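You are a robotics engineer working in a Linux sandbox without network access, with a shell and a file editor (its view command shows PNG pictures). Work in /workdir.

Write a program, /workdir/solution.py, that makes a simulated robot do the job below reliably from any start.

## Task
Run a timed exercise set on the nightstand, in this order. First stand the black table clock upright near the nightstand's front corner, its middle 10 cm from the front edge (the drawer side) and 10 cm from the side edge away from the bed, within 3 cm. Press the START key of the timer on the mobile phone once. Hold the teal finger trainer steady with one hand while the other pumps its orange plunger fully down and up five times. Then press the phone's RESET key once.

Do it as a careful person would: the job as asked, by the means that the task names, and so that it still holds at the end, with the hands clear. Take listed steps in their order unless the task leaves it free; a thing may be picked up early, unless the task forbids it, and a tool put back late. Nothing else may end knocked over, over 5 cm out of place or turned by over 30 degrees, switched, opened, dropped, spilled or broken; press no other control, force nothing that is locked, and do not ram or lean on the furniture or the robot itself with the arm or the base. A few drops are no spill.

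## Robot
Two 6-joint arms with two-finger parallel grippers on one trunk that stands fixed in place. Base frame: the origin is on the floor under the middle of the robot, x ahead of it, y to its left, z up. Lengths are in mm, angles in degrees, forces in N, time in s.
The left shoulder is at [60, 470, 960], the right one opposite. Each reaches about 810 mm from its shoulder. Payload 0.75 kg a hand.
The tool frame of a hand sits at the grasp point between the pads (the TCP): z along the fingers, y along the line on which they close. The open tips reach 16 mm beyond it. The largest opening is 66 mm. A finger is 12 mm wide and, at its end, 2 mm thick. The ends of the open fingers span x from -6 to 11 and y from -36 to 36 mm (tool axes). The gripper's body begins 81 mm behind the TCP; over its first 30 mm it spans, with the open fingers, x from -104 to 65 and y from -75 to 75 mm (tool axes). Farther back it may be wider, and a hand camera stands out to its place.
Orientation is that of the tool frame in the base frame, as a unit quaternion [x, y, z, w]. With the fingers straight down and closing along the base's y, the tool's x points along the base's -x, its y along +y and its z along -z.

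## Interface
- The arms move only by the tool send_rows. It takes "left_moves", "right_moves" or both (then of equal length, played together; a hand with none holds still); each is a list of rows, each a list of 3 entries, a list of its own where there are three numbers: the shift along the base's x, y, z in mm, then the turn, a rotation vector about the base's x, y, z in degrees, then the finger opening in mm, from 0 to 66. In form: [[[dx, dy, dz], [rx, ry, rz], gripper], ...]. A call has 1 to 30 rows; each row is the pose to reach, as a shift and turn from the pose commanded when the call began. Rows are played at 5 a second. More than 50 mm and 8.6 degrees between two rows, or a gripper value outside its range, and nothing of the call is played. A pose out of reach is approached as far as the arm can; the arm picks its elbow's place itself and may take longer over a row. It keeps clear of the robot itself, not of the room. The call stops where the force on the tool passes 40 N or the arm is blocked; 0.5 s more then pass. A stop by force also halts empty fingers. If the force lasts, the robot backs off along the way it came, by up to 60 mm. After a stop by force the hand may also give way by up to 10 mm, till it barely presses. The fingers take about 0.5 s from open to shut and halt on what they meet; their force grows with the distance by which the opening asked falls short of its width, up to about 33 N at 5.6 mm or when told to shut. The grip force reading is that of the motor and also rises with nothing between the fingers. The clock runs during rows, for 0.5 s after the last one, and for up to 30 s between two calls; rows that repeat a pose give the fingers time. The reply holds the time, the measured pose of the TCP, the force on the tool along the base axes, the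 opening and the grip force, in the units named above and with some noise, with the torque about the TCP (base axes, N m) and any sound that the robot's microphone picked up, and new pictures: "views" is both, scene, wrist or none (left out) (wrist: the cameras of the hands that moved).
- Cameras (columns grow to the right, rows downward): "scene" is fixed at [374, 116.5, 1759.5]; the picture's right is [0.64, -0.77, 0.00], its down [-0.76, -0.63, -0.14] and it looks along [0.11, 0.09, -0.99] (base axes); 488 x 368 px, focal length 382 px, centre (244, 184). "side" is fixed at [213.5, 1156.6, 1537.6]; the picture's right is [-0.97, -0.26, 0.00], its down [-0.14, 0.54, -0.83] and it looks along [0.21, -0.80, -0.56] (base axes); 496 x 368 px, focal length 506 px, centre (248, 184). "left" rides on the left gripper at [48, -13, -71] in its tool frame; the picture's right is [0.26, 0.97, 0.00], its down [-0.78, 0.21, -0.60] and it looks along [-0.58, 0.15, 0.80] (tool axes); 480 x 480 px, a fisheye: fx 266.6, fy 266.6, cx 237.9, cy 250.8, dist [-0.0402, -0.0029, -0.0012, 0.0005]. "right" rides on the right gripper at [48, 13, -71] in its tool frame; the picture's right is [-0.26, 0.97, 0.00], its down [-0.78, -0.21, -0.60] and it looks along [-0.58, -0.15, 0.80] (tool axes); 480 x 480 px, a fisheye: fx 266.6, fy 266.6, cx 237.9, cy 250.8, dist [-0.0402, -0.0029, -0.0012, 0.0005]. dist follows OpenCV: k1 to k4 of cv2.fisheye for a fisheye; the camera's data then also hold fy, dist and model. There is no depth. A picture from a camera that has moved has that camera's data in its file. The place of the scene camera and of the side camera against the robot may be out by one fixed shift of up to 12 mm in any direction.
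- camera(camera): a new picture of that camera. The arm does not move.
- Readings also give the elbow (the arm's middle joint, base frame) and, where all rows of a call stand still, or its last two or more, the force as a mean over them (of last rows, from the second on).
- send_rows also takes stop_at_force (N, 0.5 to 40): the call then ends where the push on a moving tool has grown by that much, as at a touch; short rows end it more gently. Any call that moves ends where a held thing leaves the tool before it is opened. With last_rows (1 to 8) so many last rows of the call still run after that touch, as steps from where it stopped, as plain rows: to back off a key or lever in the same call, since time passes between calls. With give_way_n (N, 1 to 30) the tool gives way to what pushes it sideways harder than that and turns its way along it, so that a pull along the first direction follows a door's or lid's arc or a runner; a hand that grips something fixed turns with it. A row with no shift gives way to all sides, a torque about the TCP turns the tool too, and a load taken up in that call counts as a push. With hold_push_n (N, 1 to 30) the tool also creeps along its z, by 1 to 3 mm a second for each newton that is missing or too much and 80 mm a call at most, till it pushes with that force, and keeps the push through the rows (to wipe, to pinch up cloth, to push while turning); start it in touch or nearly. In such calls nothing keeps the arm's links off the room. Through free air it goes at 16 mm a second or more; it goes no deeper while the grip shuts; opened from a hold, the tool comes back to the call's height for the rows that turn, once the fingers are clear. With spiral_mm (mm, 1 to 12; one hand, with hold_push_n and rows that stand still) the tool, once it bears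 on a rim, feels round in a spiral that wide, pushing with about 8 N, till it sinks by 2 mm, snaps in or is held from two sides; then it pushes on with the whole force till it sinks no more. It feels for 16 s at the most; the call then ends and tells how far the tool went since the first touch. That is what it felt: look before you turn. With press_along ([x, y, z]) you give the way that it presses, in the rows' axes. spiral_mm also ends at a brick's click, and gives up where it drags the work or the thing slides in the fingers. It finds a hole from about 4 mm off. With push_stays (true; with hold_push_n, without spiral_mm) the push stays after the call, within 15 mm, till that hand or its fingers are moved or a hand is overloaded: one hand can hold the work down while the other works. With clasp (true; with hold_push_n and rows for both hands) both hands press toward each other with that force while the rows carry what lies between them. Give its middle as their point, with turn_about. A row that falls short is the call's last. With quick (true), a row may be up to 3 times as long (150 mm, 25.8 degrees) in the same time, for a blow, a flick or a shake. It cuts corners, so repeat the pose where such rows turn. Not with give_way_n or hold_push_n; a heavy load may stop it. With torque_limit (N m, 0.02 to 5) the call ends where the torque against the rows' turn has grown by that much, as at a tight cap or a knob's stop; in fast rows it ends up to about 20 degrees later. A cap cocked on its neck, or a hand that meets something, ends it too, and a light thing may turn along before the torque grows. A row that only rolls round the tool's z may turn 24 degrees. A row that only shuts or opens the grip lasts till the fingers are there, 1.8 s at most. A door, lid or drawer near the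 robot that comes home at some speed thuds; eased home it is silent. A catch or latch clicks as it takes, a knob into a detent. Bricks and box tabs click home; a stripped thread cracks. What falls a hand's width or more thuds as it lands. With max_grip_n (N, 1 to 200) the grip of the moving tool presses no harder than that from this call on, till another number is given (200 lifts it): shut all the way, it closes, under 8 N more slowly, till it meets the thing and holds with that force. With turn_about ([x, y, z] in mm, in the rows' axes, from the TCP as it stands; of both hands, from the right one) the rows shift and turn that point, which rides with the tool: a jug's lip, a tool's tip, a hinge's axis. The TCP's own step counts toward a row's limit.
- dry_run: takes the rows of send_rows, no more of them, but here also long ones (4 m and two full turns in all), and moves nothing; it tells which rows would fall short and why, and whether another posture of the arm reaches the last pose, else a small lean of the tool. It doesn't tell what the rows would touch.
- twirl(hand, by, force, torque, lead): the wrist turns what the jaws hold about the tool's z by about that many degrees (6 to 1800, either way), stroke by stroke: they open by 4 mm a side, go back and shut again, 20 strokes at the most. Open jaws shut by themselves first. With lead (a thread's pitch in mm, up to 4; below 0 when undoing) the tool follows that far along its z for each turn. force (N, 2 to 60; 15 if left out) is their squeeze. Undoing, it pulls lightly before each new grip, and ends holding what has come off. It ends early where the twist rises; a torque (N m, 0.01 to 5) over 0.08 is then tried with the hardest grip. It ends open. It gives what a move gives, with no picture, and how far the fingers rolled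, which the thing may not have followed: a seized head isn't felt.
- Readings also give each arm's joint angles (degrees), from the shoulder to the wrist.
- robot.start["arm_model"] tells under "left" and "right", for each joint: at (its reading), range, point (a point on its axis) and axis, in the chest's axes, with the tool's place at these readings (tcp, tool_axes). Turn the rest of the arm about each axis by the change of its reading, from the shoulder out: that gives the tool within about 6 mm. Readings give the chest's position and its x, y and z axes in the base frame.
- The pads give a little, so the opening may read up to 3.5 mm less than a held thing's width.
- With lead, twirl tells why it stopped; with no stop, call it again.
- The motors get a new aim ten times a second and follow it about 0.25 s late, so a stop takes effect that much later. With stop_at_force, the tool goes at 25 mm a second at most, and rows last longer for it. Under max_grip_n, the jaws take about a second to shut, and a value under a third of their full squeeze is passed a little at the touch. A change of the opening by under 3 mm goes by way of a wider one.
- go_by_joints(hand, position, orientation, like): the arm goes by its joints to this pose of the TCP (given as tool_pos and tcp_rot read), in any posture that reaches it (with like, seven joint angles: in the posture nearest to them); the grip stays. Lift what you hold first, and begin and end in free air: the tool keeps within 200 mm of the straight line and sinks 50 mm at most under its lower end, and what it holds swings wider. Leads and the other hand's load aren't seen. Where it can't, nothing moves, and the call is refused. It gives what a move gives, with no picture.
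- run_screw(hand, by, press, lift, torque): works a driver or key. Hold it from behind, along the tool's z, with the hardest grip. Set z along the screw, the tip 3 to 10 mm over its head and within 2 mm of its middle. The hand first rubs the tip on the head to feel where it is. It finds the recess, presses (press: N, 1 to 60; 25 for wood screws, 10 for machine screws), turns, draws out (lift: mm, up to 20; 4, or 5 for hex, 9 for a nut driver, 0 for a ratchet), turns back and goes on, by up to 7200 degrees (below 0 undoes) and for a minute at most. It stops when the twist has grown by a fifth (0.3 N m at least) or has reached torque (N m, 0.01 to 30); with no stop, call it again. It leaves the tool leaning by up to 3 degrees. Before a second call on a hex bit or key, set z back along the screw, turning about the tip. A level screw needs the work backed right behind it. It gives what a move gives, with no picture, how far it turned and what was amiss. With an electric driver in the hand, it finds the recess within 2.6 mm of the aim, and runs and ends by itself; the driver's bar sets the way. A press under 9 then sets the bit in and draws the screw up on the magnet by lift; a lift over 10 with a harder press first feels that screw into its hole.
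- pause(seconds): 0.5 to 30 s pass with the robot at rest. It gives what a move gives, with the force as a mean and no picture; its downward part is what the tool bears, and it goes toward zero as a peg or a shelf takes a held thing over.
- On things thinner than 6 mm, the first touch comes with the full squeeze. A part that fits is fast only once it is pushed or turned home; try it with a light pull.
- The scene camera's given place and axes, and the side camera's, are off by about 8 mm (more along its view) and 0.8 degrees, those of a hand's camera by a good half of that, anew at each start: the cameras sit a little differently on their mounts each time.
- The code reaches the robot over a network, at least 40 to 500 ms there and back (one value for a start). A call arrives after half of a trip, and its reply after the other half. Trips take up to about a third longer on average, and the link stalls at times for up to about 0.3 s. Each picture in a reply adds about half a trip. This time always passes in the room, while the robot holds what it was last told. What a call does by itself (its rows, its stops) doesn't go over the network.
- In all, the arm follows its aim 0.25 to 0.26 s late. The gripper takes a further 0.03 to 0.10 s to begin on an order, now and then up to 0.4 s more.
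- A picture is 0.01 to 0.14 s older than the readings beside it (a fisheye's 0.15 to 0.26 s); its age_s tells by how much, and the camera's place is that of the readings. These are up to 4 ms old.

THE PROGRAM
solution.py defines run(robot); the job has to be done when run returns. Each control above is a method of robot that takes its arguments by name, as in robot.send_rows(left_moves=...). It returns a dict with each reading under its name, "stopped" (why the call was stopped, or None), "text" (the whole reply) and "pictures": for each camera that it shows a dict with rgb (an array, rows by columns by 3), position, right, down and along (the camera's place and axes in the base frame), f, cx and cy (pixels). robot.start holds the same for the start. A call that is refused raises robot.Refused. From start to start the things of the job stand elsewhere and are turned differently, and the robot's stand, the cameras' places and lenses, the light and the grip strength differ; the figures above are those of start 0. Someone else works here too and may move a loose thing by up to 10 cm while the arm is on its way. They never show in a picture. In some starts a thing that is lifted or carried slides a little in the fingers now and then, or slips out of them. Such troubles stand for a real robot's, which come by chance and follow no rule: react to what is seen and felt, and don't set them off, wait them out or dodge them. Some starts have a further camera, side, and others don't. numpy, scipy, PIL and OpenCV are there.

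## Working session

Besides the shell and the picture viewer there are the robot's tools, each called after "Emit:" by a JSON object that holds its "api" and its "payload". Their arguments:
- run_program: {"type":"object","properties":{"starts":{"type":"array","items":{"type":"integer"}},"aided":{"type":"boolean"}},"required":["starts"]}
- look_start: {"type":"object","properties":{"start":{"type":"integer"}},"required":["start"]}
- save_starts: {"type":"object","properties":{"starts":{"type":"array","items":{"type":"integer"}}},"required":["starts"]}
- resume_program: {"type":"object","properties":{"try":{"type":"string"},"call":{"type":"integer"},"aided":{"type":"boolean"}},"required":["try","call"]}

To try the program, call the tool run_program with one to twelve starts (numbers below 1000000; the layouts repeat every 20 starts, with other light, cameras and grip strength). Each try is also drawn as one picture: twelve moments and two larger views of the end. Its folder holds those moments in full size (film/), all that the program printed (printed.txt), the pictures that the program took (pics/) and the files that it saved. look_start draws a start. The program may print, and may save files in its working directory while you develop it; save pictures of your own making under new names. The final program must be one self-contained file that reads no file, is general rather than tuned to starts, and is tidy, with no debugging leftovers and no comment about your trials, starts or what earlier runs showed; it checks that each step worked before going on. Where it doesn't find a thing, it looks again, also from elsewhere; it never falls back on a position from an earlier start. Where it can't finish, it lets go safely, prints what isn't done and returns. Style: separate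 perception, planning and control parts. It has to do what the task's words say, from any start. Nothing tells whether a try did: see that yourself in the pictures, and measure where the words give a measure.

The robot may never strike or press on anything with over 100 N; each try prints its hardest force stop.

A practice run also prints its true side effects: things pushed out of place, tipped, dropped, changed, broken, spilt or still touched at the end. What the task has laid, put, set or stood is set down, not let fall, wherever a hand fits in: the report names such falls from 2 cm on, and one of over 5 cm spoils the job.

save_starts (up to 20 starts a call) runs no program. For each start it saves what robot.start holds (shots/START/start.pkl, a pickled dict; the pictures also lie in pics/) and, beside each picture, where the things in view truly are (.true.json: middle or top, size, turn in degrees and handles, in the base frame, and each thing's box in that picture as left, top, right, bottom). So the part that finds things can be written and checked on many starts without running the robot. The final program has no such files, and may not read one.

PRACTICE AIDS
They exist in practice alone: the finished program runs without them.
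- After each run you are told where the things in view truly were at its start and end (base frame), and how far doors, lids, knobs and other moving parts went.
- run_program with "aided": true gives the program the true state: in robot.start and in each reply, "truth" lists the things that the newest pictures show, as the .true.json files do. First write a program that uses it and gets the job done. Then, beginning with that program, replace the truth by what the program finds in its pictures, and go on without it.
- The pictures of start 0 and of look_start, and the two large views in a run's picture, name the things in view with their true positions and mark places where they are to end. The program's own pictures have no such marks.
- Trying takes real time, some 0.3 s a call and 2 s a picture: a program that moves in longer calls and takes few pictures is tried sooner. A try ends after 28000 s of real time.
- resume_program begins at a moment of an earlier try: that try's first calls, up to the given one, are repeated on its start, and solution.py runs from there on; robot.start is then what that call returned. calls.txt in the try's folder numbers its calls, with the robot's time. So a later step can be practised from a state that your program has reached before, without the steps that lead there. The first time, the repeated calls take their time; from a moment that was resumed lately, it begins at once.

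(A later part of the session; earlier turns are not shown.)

View /workdir/dev/a.png

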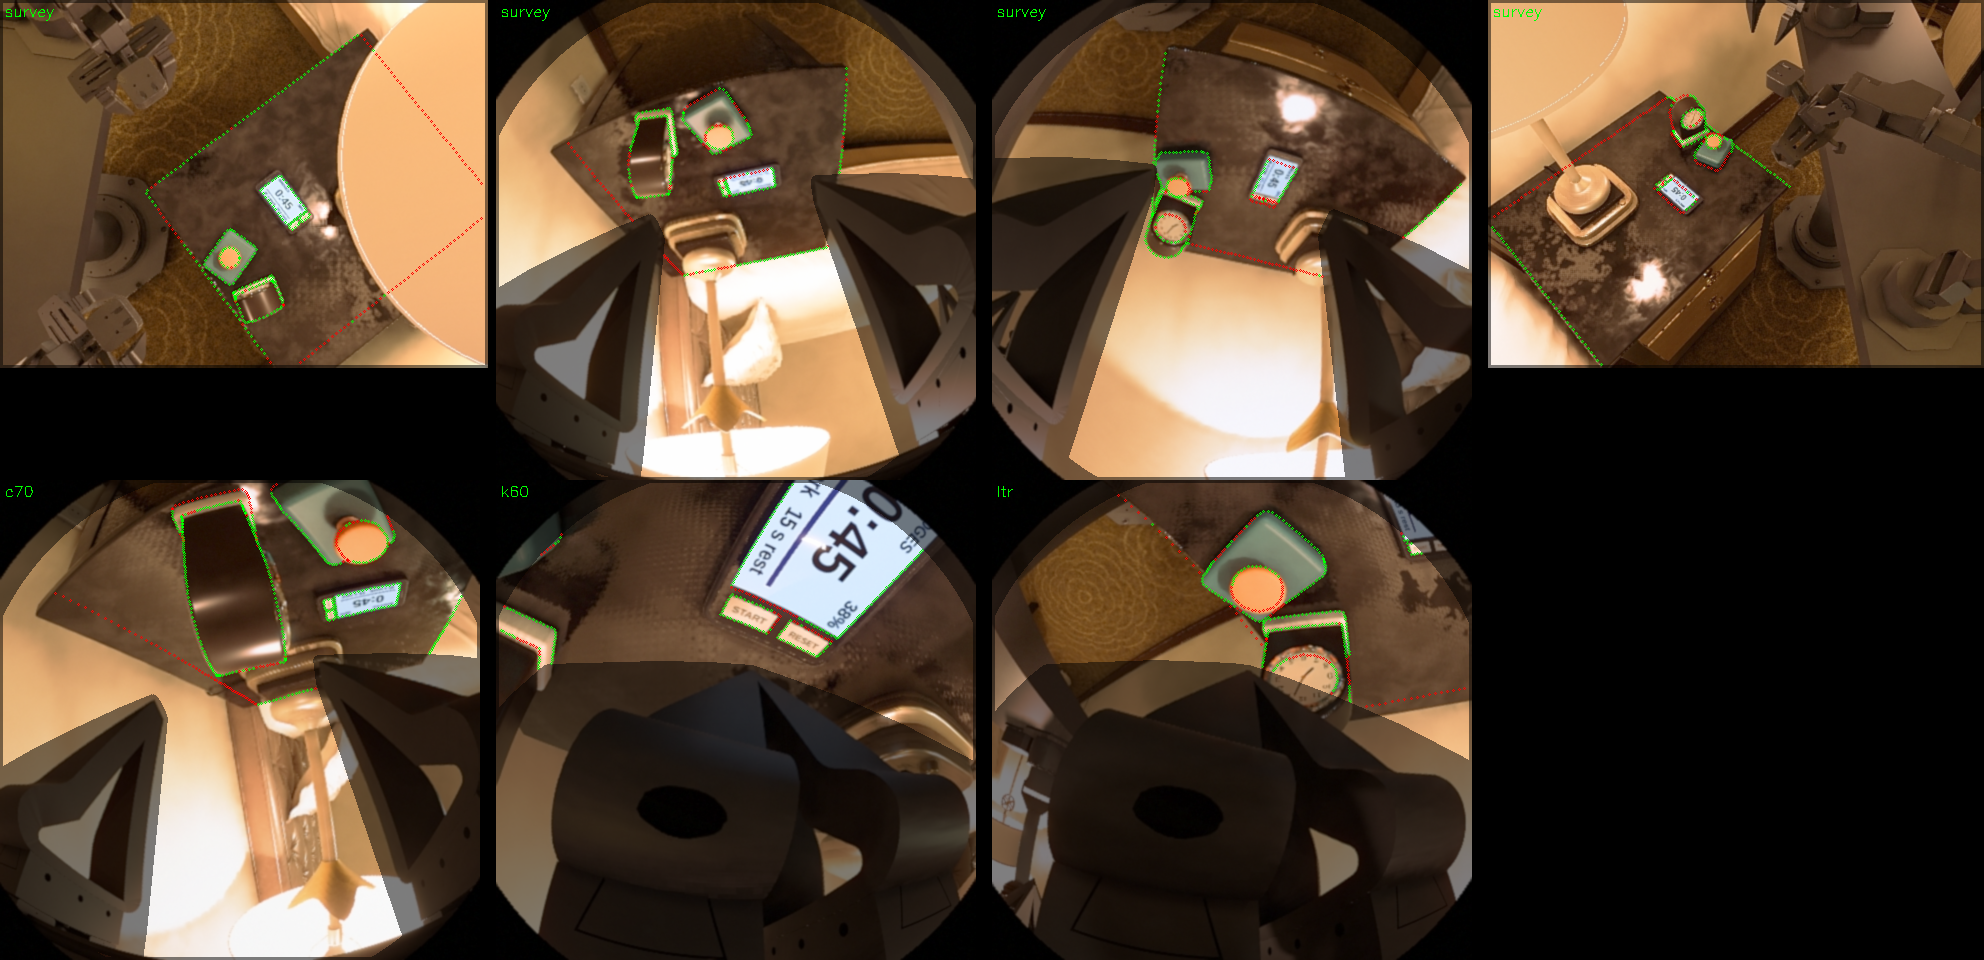

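```bash
cd /workdir && ls -la . src dev runs
```

```text
.:
total 44
drwxr-xr-x  8 agent agent 4096 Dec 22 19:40 .
drwxr-xr-x 22 root  root  4096 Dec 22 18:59 ..
drwxr-xr-x  2 agent agent 4096 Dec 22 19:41 dev
drwxr-xr-x  2 agent agent 4096 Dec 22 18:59 pics
drwxr-xr-x 20 agent agent 4096 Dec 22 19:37 runs
drwxr-xr-x 22 agent agent 4096 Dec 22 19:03 shots
-rw-r--r--  1 agent agent 4288 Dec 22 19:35 solution.py
drwxr-xr-x  2 agent agent 4096 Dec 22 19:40 src
drwxr-xr-x  3 agent agent 4096 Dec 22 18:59 start0

dev:
total 8732
drwxr-xr-x 2 agent agent    4096 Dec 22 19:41 .
drwxr-xr-x 8 agent agent    4096 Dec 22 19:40 ..
-rw-r--r-- 1 agent agent     225 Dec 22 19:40 V.py
-rw-r--r-- 1 agent agent 1912791 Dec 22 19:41 a.png
-rw-r--r-- 1 agent agent    1760 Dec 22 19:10 cam.py
-rw-r--r-- 1 agent agent    3372 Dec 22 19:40 fingercal.py
-rw-r--r-- 1 agent agent    1143 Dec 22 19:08 kin.py
-rw-r--r-- 1 agent agent 3274692 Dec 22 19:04 m0.png
-rw-r--r-- 1 agent agent 3676190 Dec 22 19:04 m9.png
-rw-r--r-- 1 agent agent     608 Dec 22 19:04 mont.py
-rw-r--r-- 1 agent agent    3048 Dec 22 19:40 mounts.pkl
-rw-r--r-- 1 agent agent    1166 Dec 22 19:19 plot.py
-rw-r--r-- 1 agent agent    3721 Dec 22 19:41 shapes.py
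-rw-r--r-- 1 agent agent     395 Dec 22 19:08 show.py
-rw-r--r-- 1 agent agent     480 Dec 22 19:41 t.py
-rw-r--r-- 1 agent agent     302 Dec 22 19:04 truth.py
-rw-r--r-- 1 agent agent    1589 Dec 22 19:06 x1.py
-rw-r--r-- 1 agent agent    1279 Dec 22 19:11 x2.py
-rw-r--r-- 1 agent agent    1799 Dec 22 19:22 x3.py
-rw-r--r-- 1 agent agent    1487 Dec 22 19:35 x4.py
-rw-r--r-- 1 agent agent    2801 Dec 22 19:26 xlib.py

runs:
total 80
drwxr-xr-x 20 agent agent 4096 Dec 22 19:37 .
drwxr-xr-x  8 agent agent 4096 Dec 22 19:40 ..
drwxr-xr-x  4 agent agent 4096 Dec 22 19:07 002_start0
drwxr-xr-x  4 agent agent 4096 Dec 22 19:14 003_start0
drwxr-xr-x  4 agent agent 4096 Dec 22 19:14 003_start20
drwxr-xr-x  4 agent agent 4096 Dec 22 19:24 004_start0
drwxr-xr-x  4 agent agent 4096 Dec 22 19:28 005_start1
drwxr-xr-x  4 agent agent 4096 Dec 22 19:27 005_start3
drwxr-xr-x  4 agent agent 4096 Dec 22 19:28 005_start5
drwxr-xr-x  4 agent agent 4096 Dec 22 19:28 005_start6
drwxr-xr-x  4 agent agent 4096 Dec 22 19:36 006_start13
drwxr-xr-x  4 agent agent 4096 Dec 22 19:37 006_start14
drwxr-xr-x  4 agent agent 4096 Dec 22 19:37 006_start16
drwxr-xr-x  4 agent agent 4096 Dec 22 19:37 006_start17
drwxr-xr-x  4 agent agent 4096 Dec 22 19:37 006_start18
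drwxr-xr-x  4 agent agent 4096 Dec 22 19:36 006_start19
drwxr-xr-x  4 agent agent 4096 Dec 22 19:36 006_start2
drwxr-xr-x  4 agent agent 4096 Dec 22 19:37 006_start4
drwxr-xr-x  4 agent agent 4096 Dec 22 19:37 006_start7
drwxr-xr-x  4 agent agent 4096 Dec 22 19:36 006_start9

src:
total 28
drwxr-xr-x 2 agent agent  4096 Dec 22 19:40 .
drwxr-xr-x 8 agent agent  4096 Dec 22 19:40 ..
-rw-r--r-- 1 agent agent   758 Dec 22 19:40 p0_head.py
-rw-r--r-- 1 agent agent 15599 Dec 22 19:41 p1_vision.py
```

```bash
cd /workdir && cat src/p0_head.py src/p1_vision.py
```

```text
"""Runs a timed exercise set on a nightstand with a two-armed robot.

Lengths are in mm, angles in degrees, forces in N.
"""
import itertools

import cv2
import numpy as np
from scipy.spatial import ConvexHull
from scipy.spatial.transform import Rotation

UP = np.array([0., 0., 1.])
TOP_HEIGHT = 735.
FISHEYE_RADIUS = 262


def unit(vectors):
    return vectors / (np.linalg.norm(vectors, axis=-1, keepdims=True) + 1e-12)


def rotation(vector):
    return cv2.Rodrigues(np.radians(np.asarray(vector, float)))[0]


def turn_between(old, new):
    return Rotation.from_matrix(new @ old.T).as_rotvec(degrees=True)


def yawed(angle):
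    return rotation((0, 0, angle))


def wrapped(angle, period=360):
    return (angle + period / 2) % period - period / 2


# =============================================================================
# Perception: pictures, and outline models fitted to them
# =============================================================================

# Ways in which the inside of an outline differs from its surroundings, as weights on R, G, B.
CONTRASTS = {
    'bright': [(.33, .33, .33)],
    'dark': [(-.33, -.33, -.33)],
    'screen': [(-.25, .2, .7)],
    'teal': [(-1.4, 1.2, .4)],
    'orange': [(1., -.35, -.35)],
    'lacquer': [(-.45, -.45, -.45), (.25, .25, .25)],
    'tabletop': [(-.33, -.33, -.33), (-.6, -1., 2.2)],
}
DIRECTIONS = 16


class Part:
    """A piece of a thing: a convex 'solid', a flat 'patch' or an open 'line'.

    Corners of patches and lines run counter-clockwise as seen. A 'slab' is a patch of which only
    those edges count that the camera sees from the inner side."""

    def __init__(self, kind, corners, contrast=None):
        self.kind, self.corners, self.contrast = kind, np.array(corners, float), contrast
        if kind == 'solid':
            self.faces = np.unique(ConvexHull(self.corners).equations.round(3), axis=0)
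        else:
            self.normal = unit(np.cross(self.corners, np.roll(self.corners, -1, 0)).sum(0))

    def rim(self, eye):
        """The outline seen from eye as a counter-clockwise path; None if it is turned away."""
        rays = self.corners - eye
        along = unit(rays.mean(0))
        if self.kind == 'line':
            return self.corners
        if self.kind != 'solid':
            return np.vstack([self.corners, self.corners[:1]]) if along @ self.normal < -0.2 else None
        if (rays @ along).min() < 1:
            return None
        across = unit(np.cross(along, np.eye(3)[np.argmin(abs(along))]))
        seen = rays @ np.stack([across, np.cross(across, along)], 1) / (rays @ along)[:, None]
        order = cv2.convexHull(np.float32(1000 * seen), returnPoints=False).ravel()
        return self.corners[[*order, order[0]]]

    def hides(self, points, eye):
        """Which of the points lie behind or in this solid, seen from eye."""
        height = points @ self.faces[:, :3].T + self.faces[:, 3] + 0.7
        rate = (eye - points) @ self.faces[:, :3].T
        crossing = -height / np.where(abs(rate) < 1e-9, 1e-9, rate)
        enter = np.where(rate < 0, crossing, 0).max(1).clip(0)
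        return enter < np.where(rate >= 0, crossing, 1).min(1)


class Thing:
    """A model standing on the tabletop; pose is its x, y and turn."""

    def __init__(self, name, parts, pose=(0, 0, 0), symmetry=360):
        self.name, self.parts, self.symmetry = name, parts, symmetry
        self.pose = np.array(pose, float)

    def at(self, pose):
        return Thing(self.name, self.parts, pose, self.symmetry)

    def world(self, points):
        return np.asarray(points, float) @ yawed(self.pose[2]).T + (*self.pose[:2], TOP_HEIGHT)

    def local(self, points):
        return (np.asarray(points, float) - (*self.pose[:2], TOP_HEIGHT)) @ yawed(self.pose[2])


class View:
    """A picture and its camera.

    error (shift, then turn about pivot) corrects the camera's pose; it is believed to lie within
    doubt of expected."""

    def __init__(self, picture, position, axes, pivot, expected, doubt):
        self.image = cv2.GaussianBlur(np.float32(picture['rgb']), (0, 0), 0.6)
        self.level = cv2.GaussianBlur(self.image.mean(2), (0, 0), 4) + 20
        self.focal, self.centre = picture['f'], np.array([picture['cx'], picture['cy']])
        self.distortion = picture['dist'] if picture.get('model') == 'fisheye' else None
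        self.position, self.axes, self.pivot = position, axes, pivot
        self.expected, self.doubt = np.array(expected, float), np.array(doubt, float)
        self.error = self.expected.copy()
        self.usable = np.zeros(self.level.shape, np.uint8)
        self.usable[3:-3, 3:-3] = 1
        if self.distortion is not None:
            rows, columns = np.indices(self.level.shape)
            self.usable[np.hypot(columns - self.centre[0], rows - self.centre[1]) > FISHEYE_RADIUS] = 0
        self._edge_maps = {}

    def pose(self, error=None):
        error = self.error if error is None else error
        turn = rotation(error[3:])
        return self.pivot + error[:3] + turn @ (self.position - self.pivot), turn @ self.axes

    def project(self, points, error=None):
        position, axes = self.pose(error)
        ray = (points - position) @ axes
        if self.distortion is None:
            return ray[..., :2] / np.maximum(ray[..., 2:], 1) * self.focal + self.centre
        radius = np.hypot(ray[..., 0], ray[..., 1]) + 1e-9
        angle = np.arctan2(radius, ray[..., 2])
        bend = np.polyval([*self.distortion[::-1], 1], np.minimum(angle, 1.5) ** 2)
        return ray[..., :2] * (self.focal * angle * bend / radius)[..., None] + self.centre

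    def index(self, pixels):
        rows, columns = self.level.shape
        return (pixels[..., 1] + .5).clip(0, rows - 1).astype(int), (pixels[..., 0] + .5).clip(0, columns - 1).astype(int)

    def colours(self, pixels):
        return cv2.remap(self.image, np.float32(pixels), None, cv2.INTER_LINEAR, borderMode=cv2.BORDER_REPLICATE)

    def blank(self, points, margin):
        """Leave out the part of the picture that the hull of these points covers."""
        hull = cv2.convexHull(self.project(points).clip(-2000, 2000).astype(np.int32))
        cv2.fillConvexPoly(self.usable, hull, 0)
        cv2.polylines(self.usable, [hull], True, 0, 2 * margin)

    def edge_map(self, contrast, spread):
        """Per direction, how clear an edge of this contrast lies within spread pixels (0 to 1)."""
        if (contrast, spread) not in self._edge_maps:
            maps = np.zeros((DIRECTIONS, *self.level.shape), np.float32)
            for weights in CONTRASTS[contrast]:
                feature = cv2.GaussianBlur(self.image @ np.float32(weights), (0, 0), 0.7)
                dx, dy = (-cv2.Sobel(feature, cv2.CV_32F, *order) / 3 / self.level for order in ((1, 0), (0, 1)))
                size = np.hypot(dx, dy) + 1e-6
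                clear = clarity(size) * self.usable
                for k, angle in enumerate(np.arange(DIRECTIONS) * 2 * np.pi / DIRECTIONS):
                    cosine = np.maximum((dx * float(np.cos(angle)) + dy * float(np.sin(angle))) / size, 0)
                    maps[k] = np.maximum(maps[k], clear * np.square(np.square(np.square(cosine))))
            disc = cv2.getStructuringElement(cv2.MORPH_ELLIPSE, (2 * spread + 1,) * 2)
            maps = np.array([cv2.GaussianBlur(cv2.dilate(m, disc), (0, 0), spread / 2) for m in maps])
            maps[:, self.usable == 0] = 0.3
            self._edge_maps[contrast, spread] = maps
        return self._edge_maps[contrast, spread]


def clarity(step):
    """Maps a colour step, relative to the local brightness, to 0..1."""
    return step ** 2 / (step ** 2 + 0.17 ** 2)


def outline(view, thing, others=(), spacing=4):
    """Unhidden points on the thing's outlines, their tangents (its own frame) and contrasts."""
    eye = view.pose()[0]
    own_eye = thing.local(eye)
    points, tangents, contrasts = [np.zeros((0, 3))], [np.zeros((0, 3))], []
    for part in thing.parts:
        rim = part.rim(own_eye) if part.contrast else None
        if rim is None:
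            continue
        sides = np.diff(rim, axis=0)
        ends = np.cumsum(np.linalg.norm(sides, axis=1))
        step = max(spacing * np.linalg.norm(rim.mean(0) - own_eye) / view.focal, ends[-1] / 200)
        run = np.arange(step / 2, ends[-1], step)
        side = np.searchsorted(ends, run)
        tangent = unit(sides[side])
        point = rim[side] + sides[side] - tangent * (ends[side] - run)[:, None]
        shown = np.ones(len(run), bool)
        if part.kind == 'slab':
            shown = ((own_eye - point) * np.cross(tangent, part.normal)).sum(1) < 30
        for solid in thing.parts:
            if solid is not part and solid.kind == 'solid':
                shown &= ~solid.hides(point, own_eye)
        for other in others:
            for solid in other.parts:
                if other.name != thing.name and solid.kind == 'solid':
                    shown &= ~solid.hides(other.local(thing.world(point)), other.local(eye))
        points.append(point[shown])
        tangents.append(tangent[shown])
        contrasts += [part.contrast] * int(shown.sum())
    return np.concatenate(points), np.concatenate(tangents), np.array(contrasts, str)


def in_picture(view, points, tangents):
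    """Pixels of outline points, and the outward normals there."""
    pixels = view.project(points)
    along = unit(view.project(points + 0.1 * tangents) - pixels)
    return pixels, np.stack([-along[..., 1], along[..., 0]], -1)


def nearest_edges(view, pixels, normals, contrasts, reach):
    """For each pixel, the offset along its normal of the best edge within reach, and its clarity."""
    offsets = np.arange(-reach - 1.5, reach + 1.6, 0.5)
    lines = pixels[:, None] + normals[:, None] * offsets[:, None]
    along = normals[:, None, ::-1] * (1, -1)
    profile = sum(view.colours(lines + k * along) for k in (-1.5, 0, 1.5)) / 3
    step = (profile[:, :-4] - profile[:, 4:]) * 1.3 / view.level[view.index(pixels)][:, None, None]
    response = np.zeros(step.shape[:2])
    for contrast in set(contrasts):
        chosen = contrasts == contrast
        response[chosen] = (step[chosen] @ np.transpose(CONTRASTS[contrast])).max(2)
    before, peak, after = response[:, :-2], response[:, 1:-1], response[:, 2:]
    offsets = offsets[3:-3]
    clear = clarity(peak) * (peak > np.maximum(before, 0)) * (peak >= after) * view.usable[view.index(lines[:, 3:-3])]
    best = (clear * np.sqrt(abs(peak)) ** 0.5 * np.exp(-(offsets / reach) ** 2)).argmax(1)
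    pick = np.arange(len(best)), best
    bend = np.maximum(2 * peak[pick] - before[pick] - after[pick], 1e-6)
    return offsets[best] + (0.25 * (after[pick] - before[pick]) / bend).clip(-.25, .25), clear[pick]


def matched_outline(view, thing, others, reach):
    """The usable outline points (own frame), their pixels and normals, edge offsets and clarities."""
    points, tangents, contrasts = outline(view, thing, others)
    pixels, normals = in_picture(view, thing.world(points), tangents @ yawed(thing.pose[2]).T)
    shown = view.usable[view.index(pixels)] > 0
    if shown.sum() < 4:
        return None
    edges = nearest_edges(view, pixels[shown], normals[shown], contrasts[shown], reach)
    return points[shown], pixels[shown], normals[shown], *edges


def fit(views, things, free, reaches=(8, 6, 4, 3, 2.5, 2.5), others=()):
    """Adjusts the views' errors and the poses of the free things till the outlines lie on edges."""
    size = 6 * len(views) + 3 * len(free)
    for reach in reaches:
        rows, offsets, clarities = [np.zeros((0, size))], [[]], [[]]
        for v, view in enumerate(views):
            for thing in things:
                match = matched_outline(view, thing, [*things, *others], reach)
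                if match is None:
                    continue
                points, pixels, normals, offset, clear = match
                moved = {6 * v + k: view.project(thing.world(points), view.error + 0.01 * np.eye(6)[k]) for k in range(6)}
                for k in range(3 if thing in free else 0):
                    nudged = thing.at(thing.pose + 0.01 * np.eye(3)[k])
                    moved[6 * len(views) + 3 * free.index(thing) + k] = view.project(nudged.world(points))
                rows.append(np.zeros((len(points), size)))
                for column, shifted in moved.items():
                    rows[-1][:, column] = ((shifted - pixels) * normals).sum(1) / 0.01
                offsets.append(offset)
                clarities.append(clear)
        rows, offsets, clarities = map(np.concatenate, (rows, offsets, clarities))
        stiffness = np.concatenate([view.doubt for view in views] + [[30., 30., 20.]] * len(free)) ** -2.
        pull = np.concatenate([view.expected - view.error for view in views] + [np.zeros(3 * len(free))])
        change, scale = np.zeros(size), reach / 3
        for _ in range(5):
            weights = clarities / (1 + ((offsets - rows @ change) / scale) ** 2) / (2 + 2 * scale ** 2)
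            change = np.linalg.solve(rows.T * weights @ rows + np.diag(stiffness), rows.T * weights @ offsets + stiffness * pull)
        for v, view in enumerate(views):
            view.error = view.error + change[6 * v:6 * v + 6]
        for thing, step in zip(free, change[6 * len(views):].reshape(-1, 3)):
            thing.pose = thing.pose + step


def agreement(views, thing, others=()):
    """The share of the thing's outline that lies on a clear edge; little outline in view counts less."""
    found, count = 0., 12
    for view in views:
        match = matched_outline(view, thing, others, 3)
        if match is not None:
            found += (match[4] * np.exp(-(match[3] / 1.8) ** 2)).sum()
            count += len(match[4])
    return found / count


def candidates(views, thing, middle, radius, turns, step, count):
    """The most promising distinct poses of the thing within radius of middle."""
    tiles = int(np.ceil(radius / 70))
    centres = (np.arange(tiles) * 2 + 1 - tiles) * radius / tiles
    within = np.arange(-radius / tiles + step / 2, radius / tiles, step)
    grid = np.stack(np.meshgrid(within, within, [0.]), -1).reshape(-1, 3)
    poses, scores = [], []
    for x, y, turn in itertools.product(centres, centres, turns):
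        guess = thing.at((middle[0] + x, middle[1] + y, turn))
        total, used = np.zeros(len(grid)), 4
        for view in views:
            distance = np.linalg.norm(view.pose()[0] - guess.world((0, 0, 0)))
            spread = 2 ** int(np.clip(np.round(np.log2(0.6 * step * view.focal / distance)), 1, 3))
            points, tangents, contrasts = outline(view, guess, spacing=9)
            points, tangents = guess.world(points), tangents @ yawed(turn).T
            normals = in_picture(view, points, tangents)[1]
            direction = np.round(np.arctan2(normals[:, 1], normals[:, 0]) * DIRECTIONS / 2 / np.pi).astype(int)
            for contrast in set(contrasts):
                chosen = contrasts == contrast
                rows, columns = view.index(view.project(points[chosen] + grid[:, None]))
                total += view.edge_map(contrast, spread)[direction[chosen] % DIRECTIONS, rows, columns].sum(1)
            used += len(points)
        poses.append(guess.pose + grid)
        scores.append(total / used)
    poses, scores, best = np.concatenate(poses), np.concatenate(scores), []
    for _ in range(count):
        best.append(poses[scores.argmax()])
        close = np.linalg.norm(poses[:, :2] - best[-1][:2], axis=1) < 2 * step
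        scores[close & (abs(wrapped(poses[:, 2] - best[-1][2], thing.symmetry)) < 25)] = -1
    return best


def best_fit(views, thing, poses, others=(), reaches=(10, 7, 5, 3, 2.5, 2.5)):
    """Fits from each pose and keeps the best: returns the placed thing and its agreement."""
    initial, results = [view.error for view in views], []
    for pose in poses:
        guess = thing.at(pose)
        fit(views, [guess, *others], [guess], reaches)
        results.append((agreement(views, guess, others), guess, [view.error for view in views]))
        for view, error in zip(views, initial):
            view.error = error
    score, guess, errors = max(results, key=lambda result: result[0])
    for view, error in zip(views, errors):
        view.error = error
    return guess, score
```

```bash
cd /workdir && cat dev/V.py dev/shapes.py dev/fingercal.py dev/show.py dev/mont.py
```

```text
import sys,glob; sys.path.insert(0,'/workdir/dev')
from show import *
for f in sorted(glob.glob('/workdir/src/p[0-2]*.py')): exec(compile(open(f).read(),f,'exec'))
np.set_printoptions(suppress=True,linewidth=200,precision=2)
from V import *
def oblong(length, width, radius=0., middle=(0, 0)):
    angles = np.radians(np.linspace(0, 90, 4 if radius else 1))
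    corner = np.stack([length / 2 + radius * (np.cos(angles) - 1), width / 2 + radius * (np.sin(angles) - 1)], 1)
    return np.vstack([corner, corner[::-1] * (-1, 1), -corner, corner[::-1] * (1, -1)]) + middle
def circle(radius, start=0, stop=345):
    angles = np.radians(np.arange(start, stop + 1, 15))
    return radius * np.stack([np.cos(angles), np.sin(angles)], 1)
def level(shape, *heights):
    return [(x, y, z) for z in heights for x, y in shape]
def upright(shape, *depths):
    return [(x, y, z) for y in depths for x, z in shape]
S0=dict(W=602,D=490,sl=96,sw=54,sx=-4,kl=12,kw=23,kx=52.5,ky=14,tl=75,tw=95,tr=9,tb=4,tz=4,cr=20,cz0=57,cz1=64,fl=92,fw=58,fh=14,bw=82,by0=-22,by1=22,bz=135,dr=31,dy=-25,dz=94,zr=37,zy=-27)
def models(s):
    g=type('S',(),s)
    arch=np.vstack([circle(g.bw/2,0,180)+(0,g.bz-g.bw/2),[(-g.bw/2,g.fh),(g.bw/2,g.fh)]])
    return dict(
     stand=Thing('nightstand',[Part('slab',level(oblong(g.W,g.D),0),'tabletop')],symmetry=180),
     phone=Thing('phone',[Part('patch',level(oblong(g.sl,g.sw,0,(g.sx,0)),10),'screen')]+[Part('patch',level(oblong(g.kl,g.kw,0,(g.kx,y)),11),'bright') for y in(-g.ky,g.ky)]),
     trainer=Thing('trainer',[Part('solid',level(oblong(g.tl,g.tw,g.tr),g.tz,34-g.tb)+level(oblong(g.tl-2*g.tb,g.tw-2*g.tb,g.tr-g.tb+.1),34),'teal'),Part('solid',level(circle(g.cr),g.cz0,g.cz1),'orange')],symmetry=180),
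     clock=Thing('clock',[Part('solid',level(oblong(g.fl,g.fw,3),1,g.fh),'bright'),Part('solid',upright(arch,g.by0,g.by1),'lacquer'),Part('patch',upright(circle(g.dr)+(0,g.dz),g.dy),'bright')]))
FP=np.array([(18.8,17.5,-25),(10.5,0,16),(0.1,0,16),(-19.2,5.2,-40)])
def finger_points(gap,side):
    P=np.array([(10.5,0,16),(0,0,16),(-26,6,-60),(-26,30,-60),(22,22,-38),(33,2,-48),(33,29,-48),(33,2,-58),(33,29,-58),(25,2,-75),(25,32,-75),(-26,6,-75)],float)
    P[:,1]=side*(P[:,1]+gap/2); t=np.linspace(0,1,5)[:,None,None,None]
    return (P[:,None]*t+P[None]*(1-t)).reshape(-1,3)
def mkview(p,r,c,mount=np.zeros(6)):
    A=Rotation.from_matrix(np.stack([p['right'],p['down'],p['along']],1)).as_matrix(); pos=np.array(p['position'])
    if c in('scene','side'): return View(p,pos,A,pos,np.zeros(6),[9,9,11,.6,.6,.6])
    R=Rotation.from_quat(r[c+'_tcp_rot']).as_matrix(); t=np.array(r[c+'_tool_pos'])
    v=View(p,pos+R@mount[:3],R@rotation(mount[3:])@R.T@A,t,np.zeros(6),[6,6,6,2.5,2.5,2.5]); v.tool=(t,R)
    for side in(-1,1): v.blank(finger_points(r[c+'_finger_gap'],side)@R.T+t,4)
    return v
def true_poses(T,s=S0):
    f=lambda k:(*T[k]['centre'][:2],T[k]['yaw'])
    top=np.array(T['nightstand top']['top'][:2])+np.array([.7071,-.7071])*(s['D']/2-110)
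    return dict(stand=(*top,45),phone=f('mobile phone'),trainer=f('finger press trainer'),clock=f('table clock'))
def draw(v,things,k=1):
    im=cv2.resize(gam(v.image.clip(0,255)),None,fx=k,fy=k); im[cv2.resize(v.usable,None,fx=k,fy=k)==0]//=2
    for t in things:
        m=matched_outline(v,t,things,3)
        if m is None: continue
        for p,o,c in zip(m[1],m[3],m[4]): cv2.circle(im,(int((p[0]+.5)*k),int((p[1]+.5)*k)),1,(0,255,0) if c*np.exp(-(o/1.8)**2)>.4 else (255,0,0),-1 if k>1 else 0)
    return im
def dataset(pat='00[56]*'):
    M=pickle.load(open('dev/mounts.pkl','rb')); out=[]
    for run in sorted(glob.glob('runs/'+pat)):
        T={}
        for tag,r in load(run[5:]):
            for t in r.get('truth',[]): T[t['name']]=t
        for tag,c,p,r in pics(run[5:],('left','right','scene','side')):
            if tag in('start','fin0','fin30'): continue
            out.append((run[5:],tag,c,p,r,M.get((run[5:],c)),T))
    return out
from V import *
def toolview(p,r,h):
    R=Rotation.from_quat(r[h+'_tcp_rot']).as_matrix(); t=np.array(r[h+'_tool_pos'])
    A=Rotation.from_matrix(np.stack([p['right'],p['down'],p['along']],1)).as_matrix()
    pos=R.T@(p['position']-t)
    v=View(p,pos,R.T@A,pos,np.zeros(6),[4,4,4,.35,.35,.35]); v.gap=r[h+'_finger_gap']; return v
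G={}
for run in sorted(glob.glob('runs/00[4-6]*')):
    for tag,h,p,r in pics(run[5:]):
        if tag.startswith('fin'): G.setdefault((run[5:],h),[]).append(toolview(p,r,h))
for h in('left','right'):
    P=np.array([v.position for k in G if k[1]==h for v in G[k]]); print(h,P.mean(0),P.std(0),np.mean([v.axes for k in G if k[1]==h for v in G[k]],0).T.round(4).tolist())
    print(np.mean([np.std([v.position for v in G[k]],0) for k in G if k[1]==h],0))
def verts(s,side,gap):
    pass
    V=np.array([[s[7],s[8],-25],[s[0]+s[9],s[1]+s[2],16],[s[0],s[1],16],[s[3],s[1],s[4]],[s[5],s[6],-40]]); V[:,1]=side*(V[:,1]+gap/2); return V
def samples(s,gap):
    P=[];T=[]
    for side in(-1,1):
        V=verts(s,side,gap)
        for i,j,t in((0,1,np.linspace(.1,.95,14)),(2,3,np.linspace(.2,.8,6)),(3,4,np.linspace(.05,.9,14))):
            if i and gap<25 : continue
            P.append(V[i]+(V[j]-V[i])*t[:,None]); T.append(np.tile(-side*-unit(V[j]-V[i]),(len(t),1)))
    return np.concatenate(P),np.concatenate(T)
s0=np.r_[10.5,0,0,.3,16,-19,5.5,19,17.6,np.zeros(9)]; s=s0.copy(); K=list(G); M=np.zeros((len(K),6))
for rng in(30,25,20,15,12,8,5,3,3,3,3):
    rows=[];off=[];cl=[]
    for i,k in enumerate(K):
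        for v in G[k]:
            v.error=M[i]; P,T=samples(s,v.gap); px,n=in_picture(v,P,T)
            o,c=nearest_edges(v,px,n,np.array(['dark']*len(P)),rng)
            Jm=np.zeros((len(P),18+6*len(K)))
            for a in range(18): Jm[:,a]=((v.project(samples(s+.01*np.eye(18)[a],v.gap)[0])-px)*n).sum(1)/.01
            for a in range(6): Jm[:,18+6*i+a]=((v.project(P,M[i]+.01*np.eye(6)[a])-px)*n).sum(1)/.01
            rows.append(Jm);off.append(o);cl.append(c)
    rows,off,cl=map(np.concatenate,(rows,off,cl))
    st=np.r_[np.tile([5,3,2,5,1,30,9,9,9.],2)*(1 if rng<10 else .02),np.tile([3,3,3,.3,.3,.3],len(K))]**-2.; pull=np.r_[s0-s,-M.ravel()]; ch=np.zeros(len(st))
    for _ in range(5):
        w=cl/(1+((off-rows@ch)/(rng/4))**2); ch=np.linalg.solve(rows.T*w@rows+np.diag(st),rows.T*w@off+st*pull)
    s=s+ch[:18]; M=M+ch[18:].reshape(-1,6)
    if rng<6: print(rng,s,np.median(abs(off)).round(2),np.percentile(abs(off),90).round(2),cl.mean().round(2))
for h in('left','right'):
    m=M[[k[1]==h for k in K]]; print(h,m.mean(0),m.std(0),abs(m).max(0))
pickle.dump(dict(zip(K,M)),open('dev/mounts.pkl','wb'))
np.set_printoptions(precision=1,linewidth=250)
for h in('left','right'):
  for g in(66,30,0):
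    O=[]
    for i,k in enumerate(K):
        for v in G[k]:
            if k[1]==h and abs(v.gap-g)<1:
                v.error=M[i]; P,T=samples(s,v.gap); px,n=in_picture(v,P,T); O.append(nearest_edges(v,px,n,np.array(['dark']*len(P)),5)[0])
    print(h,g,np.median(O,0)[::2],'sd',np.median(np.std(O,0)).round(2))
ims=[]
for k in [K[3],K[4]]:
    v=G[k][0]; im=gam(v.image.clip(0,255)); P,T=samples(s,v.gap)
    im=cv2.resize(im[150:400,40:440],None,fx=2,fy=2)
    for p in v.project(P): cv2.circle(im,(int((p[0]-40+.5)*2),int((p[1]-150+.5)*2)),1,(0,255,0),-1)
    ims.append(im)
save('dev/a.png',mont(ims,2))
import sys,pickle; sys.path.insert(0,'/workdir/dev')
from mont import *
def load(run):
    import glob
    d=glob.glob(f'/workdir/runs/{run}*')[0]
    return pickle.load(open(d+'/log.pkl','rb'))
def pics(run,cams=('left','right')):
    return [(tag,c,p,r) for tag,r in load(run) for c,p in r.get('pictures',{}).items() if c in cams]
def gam(im,g=0.7): return (255*(im/255.)**g).astype(np.uint8)
import cv2,numpy as np
def mont(ims,cols,labels=None,size=None):
    if size is None: size=(max(i.shape[1] for i in ims),max(i.shape[0] for i in ims))
    rows=(len(ims)+cols-1)//cols
    M=np.zeros((rows*size[1],cols*size[0],3),np.uint8)
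    for k,i in enumerate(ims):
        if i.ndim==2: i=np.dstack([i]*3)
        i=i[:size[1],:size[0]].copy()
        if labels: cv2.putText(i,str(labels[k]),(4,16),0,0.5,(0,255,0),1)
        r,c=divmod(k,cols)
        M[r*size[1]:r*size[1]+i.shape[0],c*size[0]:c*size[0]+i.shape[1]]=i
    return M
def save(p,rgb): cv2.imwrite(p,rgb[...,::-1] if rgb.ndim==3 else rgb)
```

```bash
cd /workdir && cat dev/xlib.py dev/kin.py dev/x4.py; cat shots/0/pics/000_scene.true.json 2>/dev/null | head -150 || ls shots/0
```

```text
import numpy as np, pickle, cv2
from scipy.spatial.transform import Rotation as Rot
LOG=[]
def frame(h,t,roll=0):
    h,t=np.radians([h,t])
    z=np.array([np.sin(t)*np.cos(h),np.sin(t)*np.sin(h),-np.cos(t)])
    y=np.array([-np.sin(h),np.cos(h),0]); x=np.cross(y,z)
    return np.stack([x,y,z],1)@Rot.from_euler('z',roll,degrees=True).as_matrix()
class X:
    def __init__(s,robot):
        s.r=robot; s.last=robot.start; s.cmd={}; s.gap={}
        LOG.append(('start',robot.start))
        for h in('left','right'):
            s.cmd[h]=s.pose(h); s.gap[h]=66
    def pose(s,h):
        return np.array(s.last[h+'_tool_pos'],float),Rot.from_quat(s.last[h+'_tcp_rot']).as_matrix()
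    def note(s,tag,r,h=None):
        LOG.append((tag,r))
        if 'left_tool_pos' in r or 'right_tool_pos' in r: s.last={**s.last,**r}
        if h:
            p,R=s.pose(h); cp,cR=s.cmd[h]
            0 and print(f"{tag:14s} t={r['time']:.1f} {h[0]} pos {p.round(1)} err {(p-cp).round(1)} rot {Rot.from_matrix(R@cR.T).as_rotvec(degrees=True).round(1)} F {r[h+'_contact_force']} gap {r[h+'_finger_gap']} gf {r[h+'_gripper_force']} q {r[h+'_joint angles']} stop {r['stopped']}")
        return r
    def rows(s,h,p,R,gap,step,hold,astep=7):
        cp,cR=s.cmd[h]; d=np.array(p,float)-cp; w=Rot.from_matrix(R@cR.T).as_rotvec(degrees=True)
        n=max(1,int(np.ceil(np.linalg.norm(d)/step)),int(np.ceil(np.linalg.norm(w)/astep)))
        n=min(n,30-hold)
        return [[(d*min(1,k/n)).tolist(),(w*min(1,k/n)).tolist(),float(gap)] for k in range(1,n+1+hold)]
    def go(s,h,p,R=None,gap=None,step=30,hold=1,views='none',tag='go',**kw):
        if R is None: R=s.cmd[h][1]
        if gap is None: gap=s.gap[h]
        rows=s.rows(h,p,R,gap,step,hold)
        if views!='none': kw['views']=views
        r=s.r.send_rows(**{h+'_moves':rows},**kw)
        s.cmd[h]=(np.array(p,float),R); s.gap[h]=gap
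        s.note(tag,r,h)
        if r['stopped']: s.cmd[h]=s.pose(h)
        return r
    def cam(s,c,tag='cam'):
        r=s.r.camera(camera=c); LOG.append((tag,r)); return r
    def save(s): pickle.dump(LOG,open('log.pkl','wb'))
def T(r): return {t['name']:t for t in r['truth']} if isinstance(r['truth'],list) else r['truth']
def both(x,L,Rr,views='none',tag='both',hold=1):
    rows={}
    n=1
    for h,(p,R,g) in(('left',L),('right',Rr)):
        cp,cR=x.cmd[h]; d=np.array(p,float)-cp; w=Rot.from_matrix(R@cR.T).as_rotvec(degrees=True)
        n=max(n,int(np.ceil(np.linalg.norm(d)/30)),int(np.ceil(np.linalg.norm(w)/7))); rows[h]=(d,w,g)
        x.cmd[h]=(np.array(p,float),R); x.gap[h]=g
    kw={h+'_moves':[[(d*min(1,k/n)).tolist(),(w*min(1,k/n)).tolist(),float(g)] for k in range(1,n+1+hold)] for h,(d,w,g) in rows.items()}
    if views!='none': kw['views']=views
    return x.note(tag,x.r.send_rows(**kw))
import numpy as np
from scipy.spatial.transform import Rotation as Rot
from scipy.optimize import least_squares
J=[0,1,3,4,5,6]
class Kin:
    def __init__(s,start,h):
        m=start['arm_model'][h]; c=np.array(start['chest position'])
        s.at=np.array(m['at'])[J]; s.ax=np.array(m['axis'])[J]; s.ax/=np.linalg.norm(s.ax,axis=1)[:,None]
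        s.pt=np.array(m['point'])[J]+c; s.rng=np.array(m['range'])[J]
        s.p=np.array(m['tcp'])+c; s.R=Rot.from_matrix(np.array(m['tool_axes']).T).as_matrix()
    def fk(s,q,full=False):
        R=np.eye(3); t=np.zeros(3); A=[];P=[]
        for a,p,d in zip(s.ax,s.pt,np.radians(np.array(q)-s.at)):
            A.append(R@a);P.append(R@p+t)
            r=Rot.from_rotvec(a*d).as_matrix()
            t=t+R@(p-r@p); R=R@r
        if full: return R@s.p+t,R@s.R,np.array(A),np.array(P)
        return R@s.p+t,R@s.R
    def jac(s,q):
        p,R,A,P=s.fk(q,True)
        return np.vstack([np.cross(A,p-P).T,A.T])
    def ik(s,p,R,q0):
        def f(q):
            a,b=s.fk(q); return np.r_[a-p,200*Rot.from_matrix(b@R.T).as_rotvec()]
        r=least_squares(f,q0); return r.x,np.linalg.norm(r.fun)
def run(robot):
    x=X(robot)
    for h in('left','right'): x.cmd[h]=(x.cmd[h][0],frame(0,0))
    try:
        t=T(robot.start)
        def up(r): t.update(T(r))
        LA=([320,250,1070],frame(-45,24),66); RA=([340,-80,1080],frame(45,28),66)
        up(both(x,LA,RA,'both','survey'))
        if 'side' in robot.start['pictures']: x.cam('side','survey')
        LB=([370,260,1060],frame(-45,55),66); RB=([370,-130,1090],frame(10,55),66)
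        both(x,LB,RB,'wrist','fin66')
        both(x,LB[:2]+(30,),RB[:2]+(30,),'wrist','fin30',hold=4)
        both(x,LB[:2]+(0,),RB[:2]+(0,),'wrist','fin0',hold=4)
        ck=np.array(t['table clock']['centre']); ck[2]=838; R=frame(31,45)
        LC=([320,280,1020],frame(-45,30),66)
        up(both(x,LC,(ck-R[:,2]*130+[0,0,30],R,66),'wrist','c130'))
        ck=np.array(t['table clock']['centre']); ck[2]=838
        x.go('right',ck-R[:,2]*75+[0,0,25],views='wrist',tag='c70')
        x.go('right',ck-R[:,2]*180+[0,0,80])
        tr=np.array(t['finger press trainer']['centre'])
        x.go('right',tr+[-70,-80,220],frame(48,35),gap=0,views='wrist',tag='rtr')
        x.go('right',*RA[:2])
        key=np.array(t['phone start key']['centre']); R=frame(-35,25)
        up(x.go('left',key+[-15,10,130],R,gap=0,views='wrist',tag='k130'))
        key=np.array(t['phone start key']['centre'])
        x.go('left',key+[5,-5,60],R,views='wrist',tag='k60')
        x.go('left',tr+[0,40,210],frame(-95,30),views='wrist',tag='ltr')
    finally: x.save()
{"time_s": 0.0, "things": [{"name": "table clock", "centre": [538.0, -73.0, 802.0], "size": [92.0, 58.0, 135.0], "yaw": -149.0, "tilt": 0, "foot_top_z": [735.0, 870.0], "box": [323, 223, 360, 261]}, {"name": "nightstand top", "top": [559.0, 262.0, 735.0], "size": [560.0, 180.0], "yaw": -135.0}, {"name": "phone start key", "centre": [600.0, 101.0, 745.0], "handles": [[600.0, 101.0, 746.0]], "moves": "slides", "axis": [0.0, 0.0, -1.0], "now": -0.0, "shut_open": [0.0, 1.0], "box": [296, 178, 301, 187]}, {"name": "finger press trainer", "centre": [503.0, 47.0, 752.0], "size": [75.0, 95.0, 34.0], "yaw": -123.0, "tilt": 0, "foot_top_z": [735.0, 769.0], "box": [271, 205, 314, 242]}, {"name": "trainer plunger", "centre": [503.0, 47.0, 788.0], "handles":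 [[503.0, 47.0, 800.0]], "moves": "slides", "axis": [0.0, 0.0, -1.0], "now": -0.0, "shut_open": [0.0, 15.0], "box": [286, 214, 303, 232]}, {"name": "phone reset key", "centre": [620.0, 121.0, 745.0], "handles": [[620.0, 121.0, 746.0]], "moves": "slides", "axis": [0.0, 0.0, -1.0], "now": -0.0, "shut_open": [0.0, 1.0], "box": [294, 168, 299, 177]}, {"name": "mobile phone", "centre": [573.0, 148.0, 740.0], "size": [134.0, 67.0, 10.0], "yaw": -45.0, "tilt": 0, "foot_top_z": [735.0, 745.0], "box": [252, 165, 304, 195]}, {"name": "bedside lamp switch", "centre": [709.0, 197.0, 782.0], "moves": "slides", "axis": [0.0, 0.0, -1.0], "now": -0.0, "shut_open": [0.0, 4.0]}, {"name": "bedside lamp", "centre": [799.0, 177.0, 1132.0], "size": [436.0, 436.0, 794.0], "yaw": -135.0, "tilt": 0, "foot_top_z": [735.0, 1529.0], "box": [238, 0, 488, 147]}]}
```

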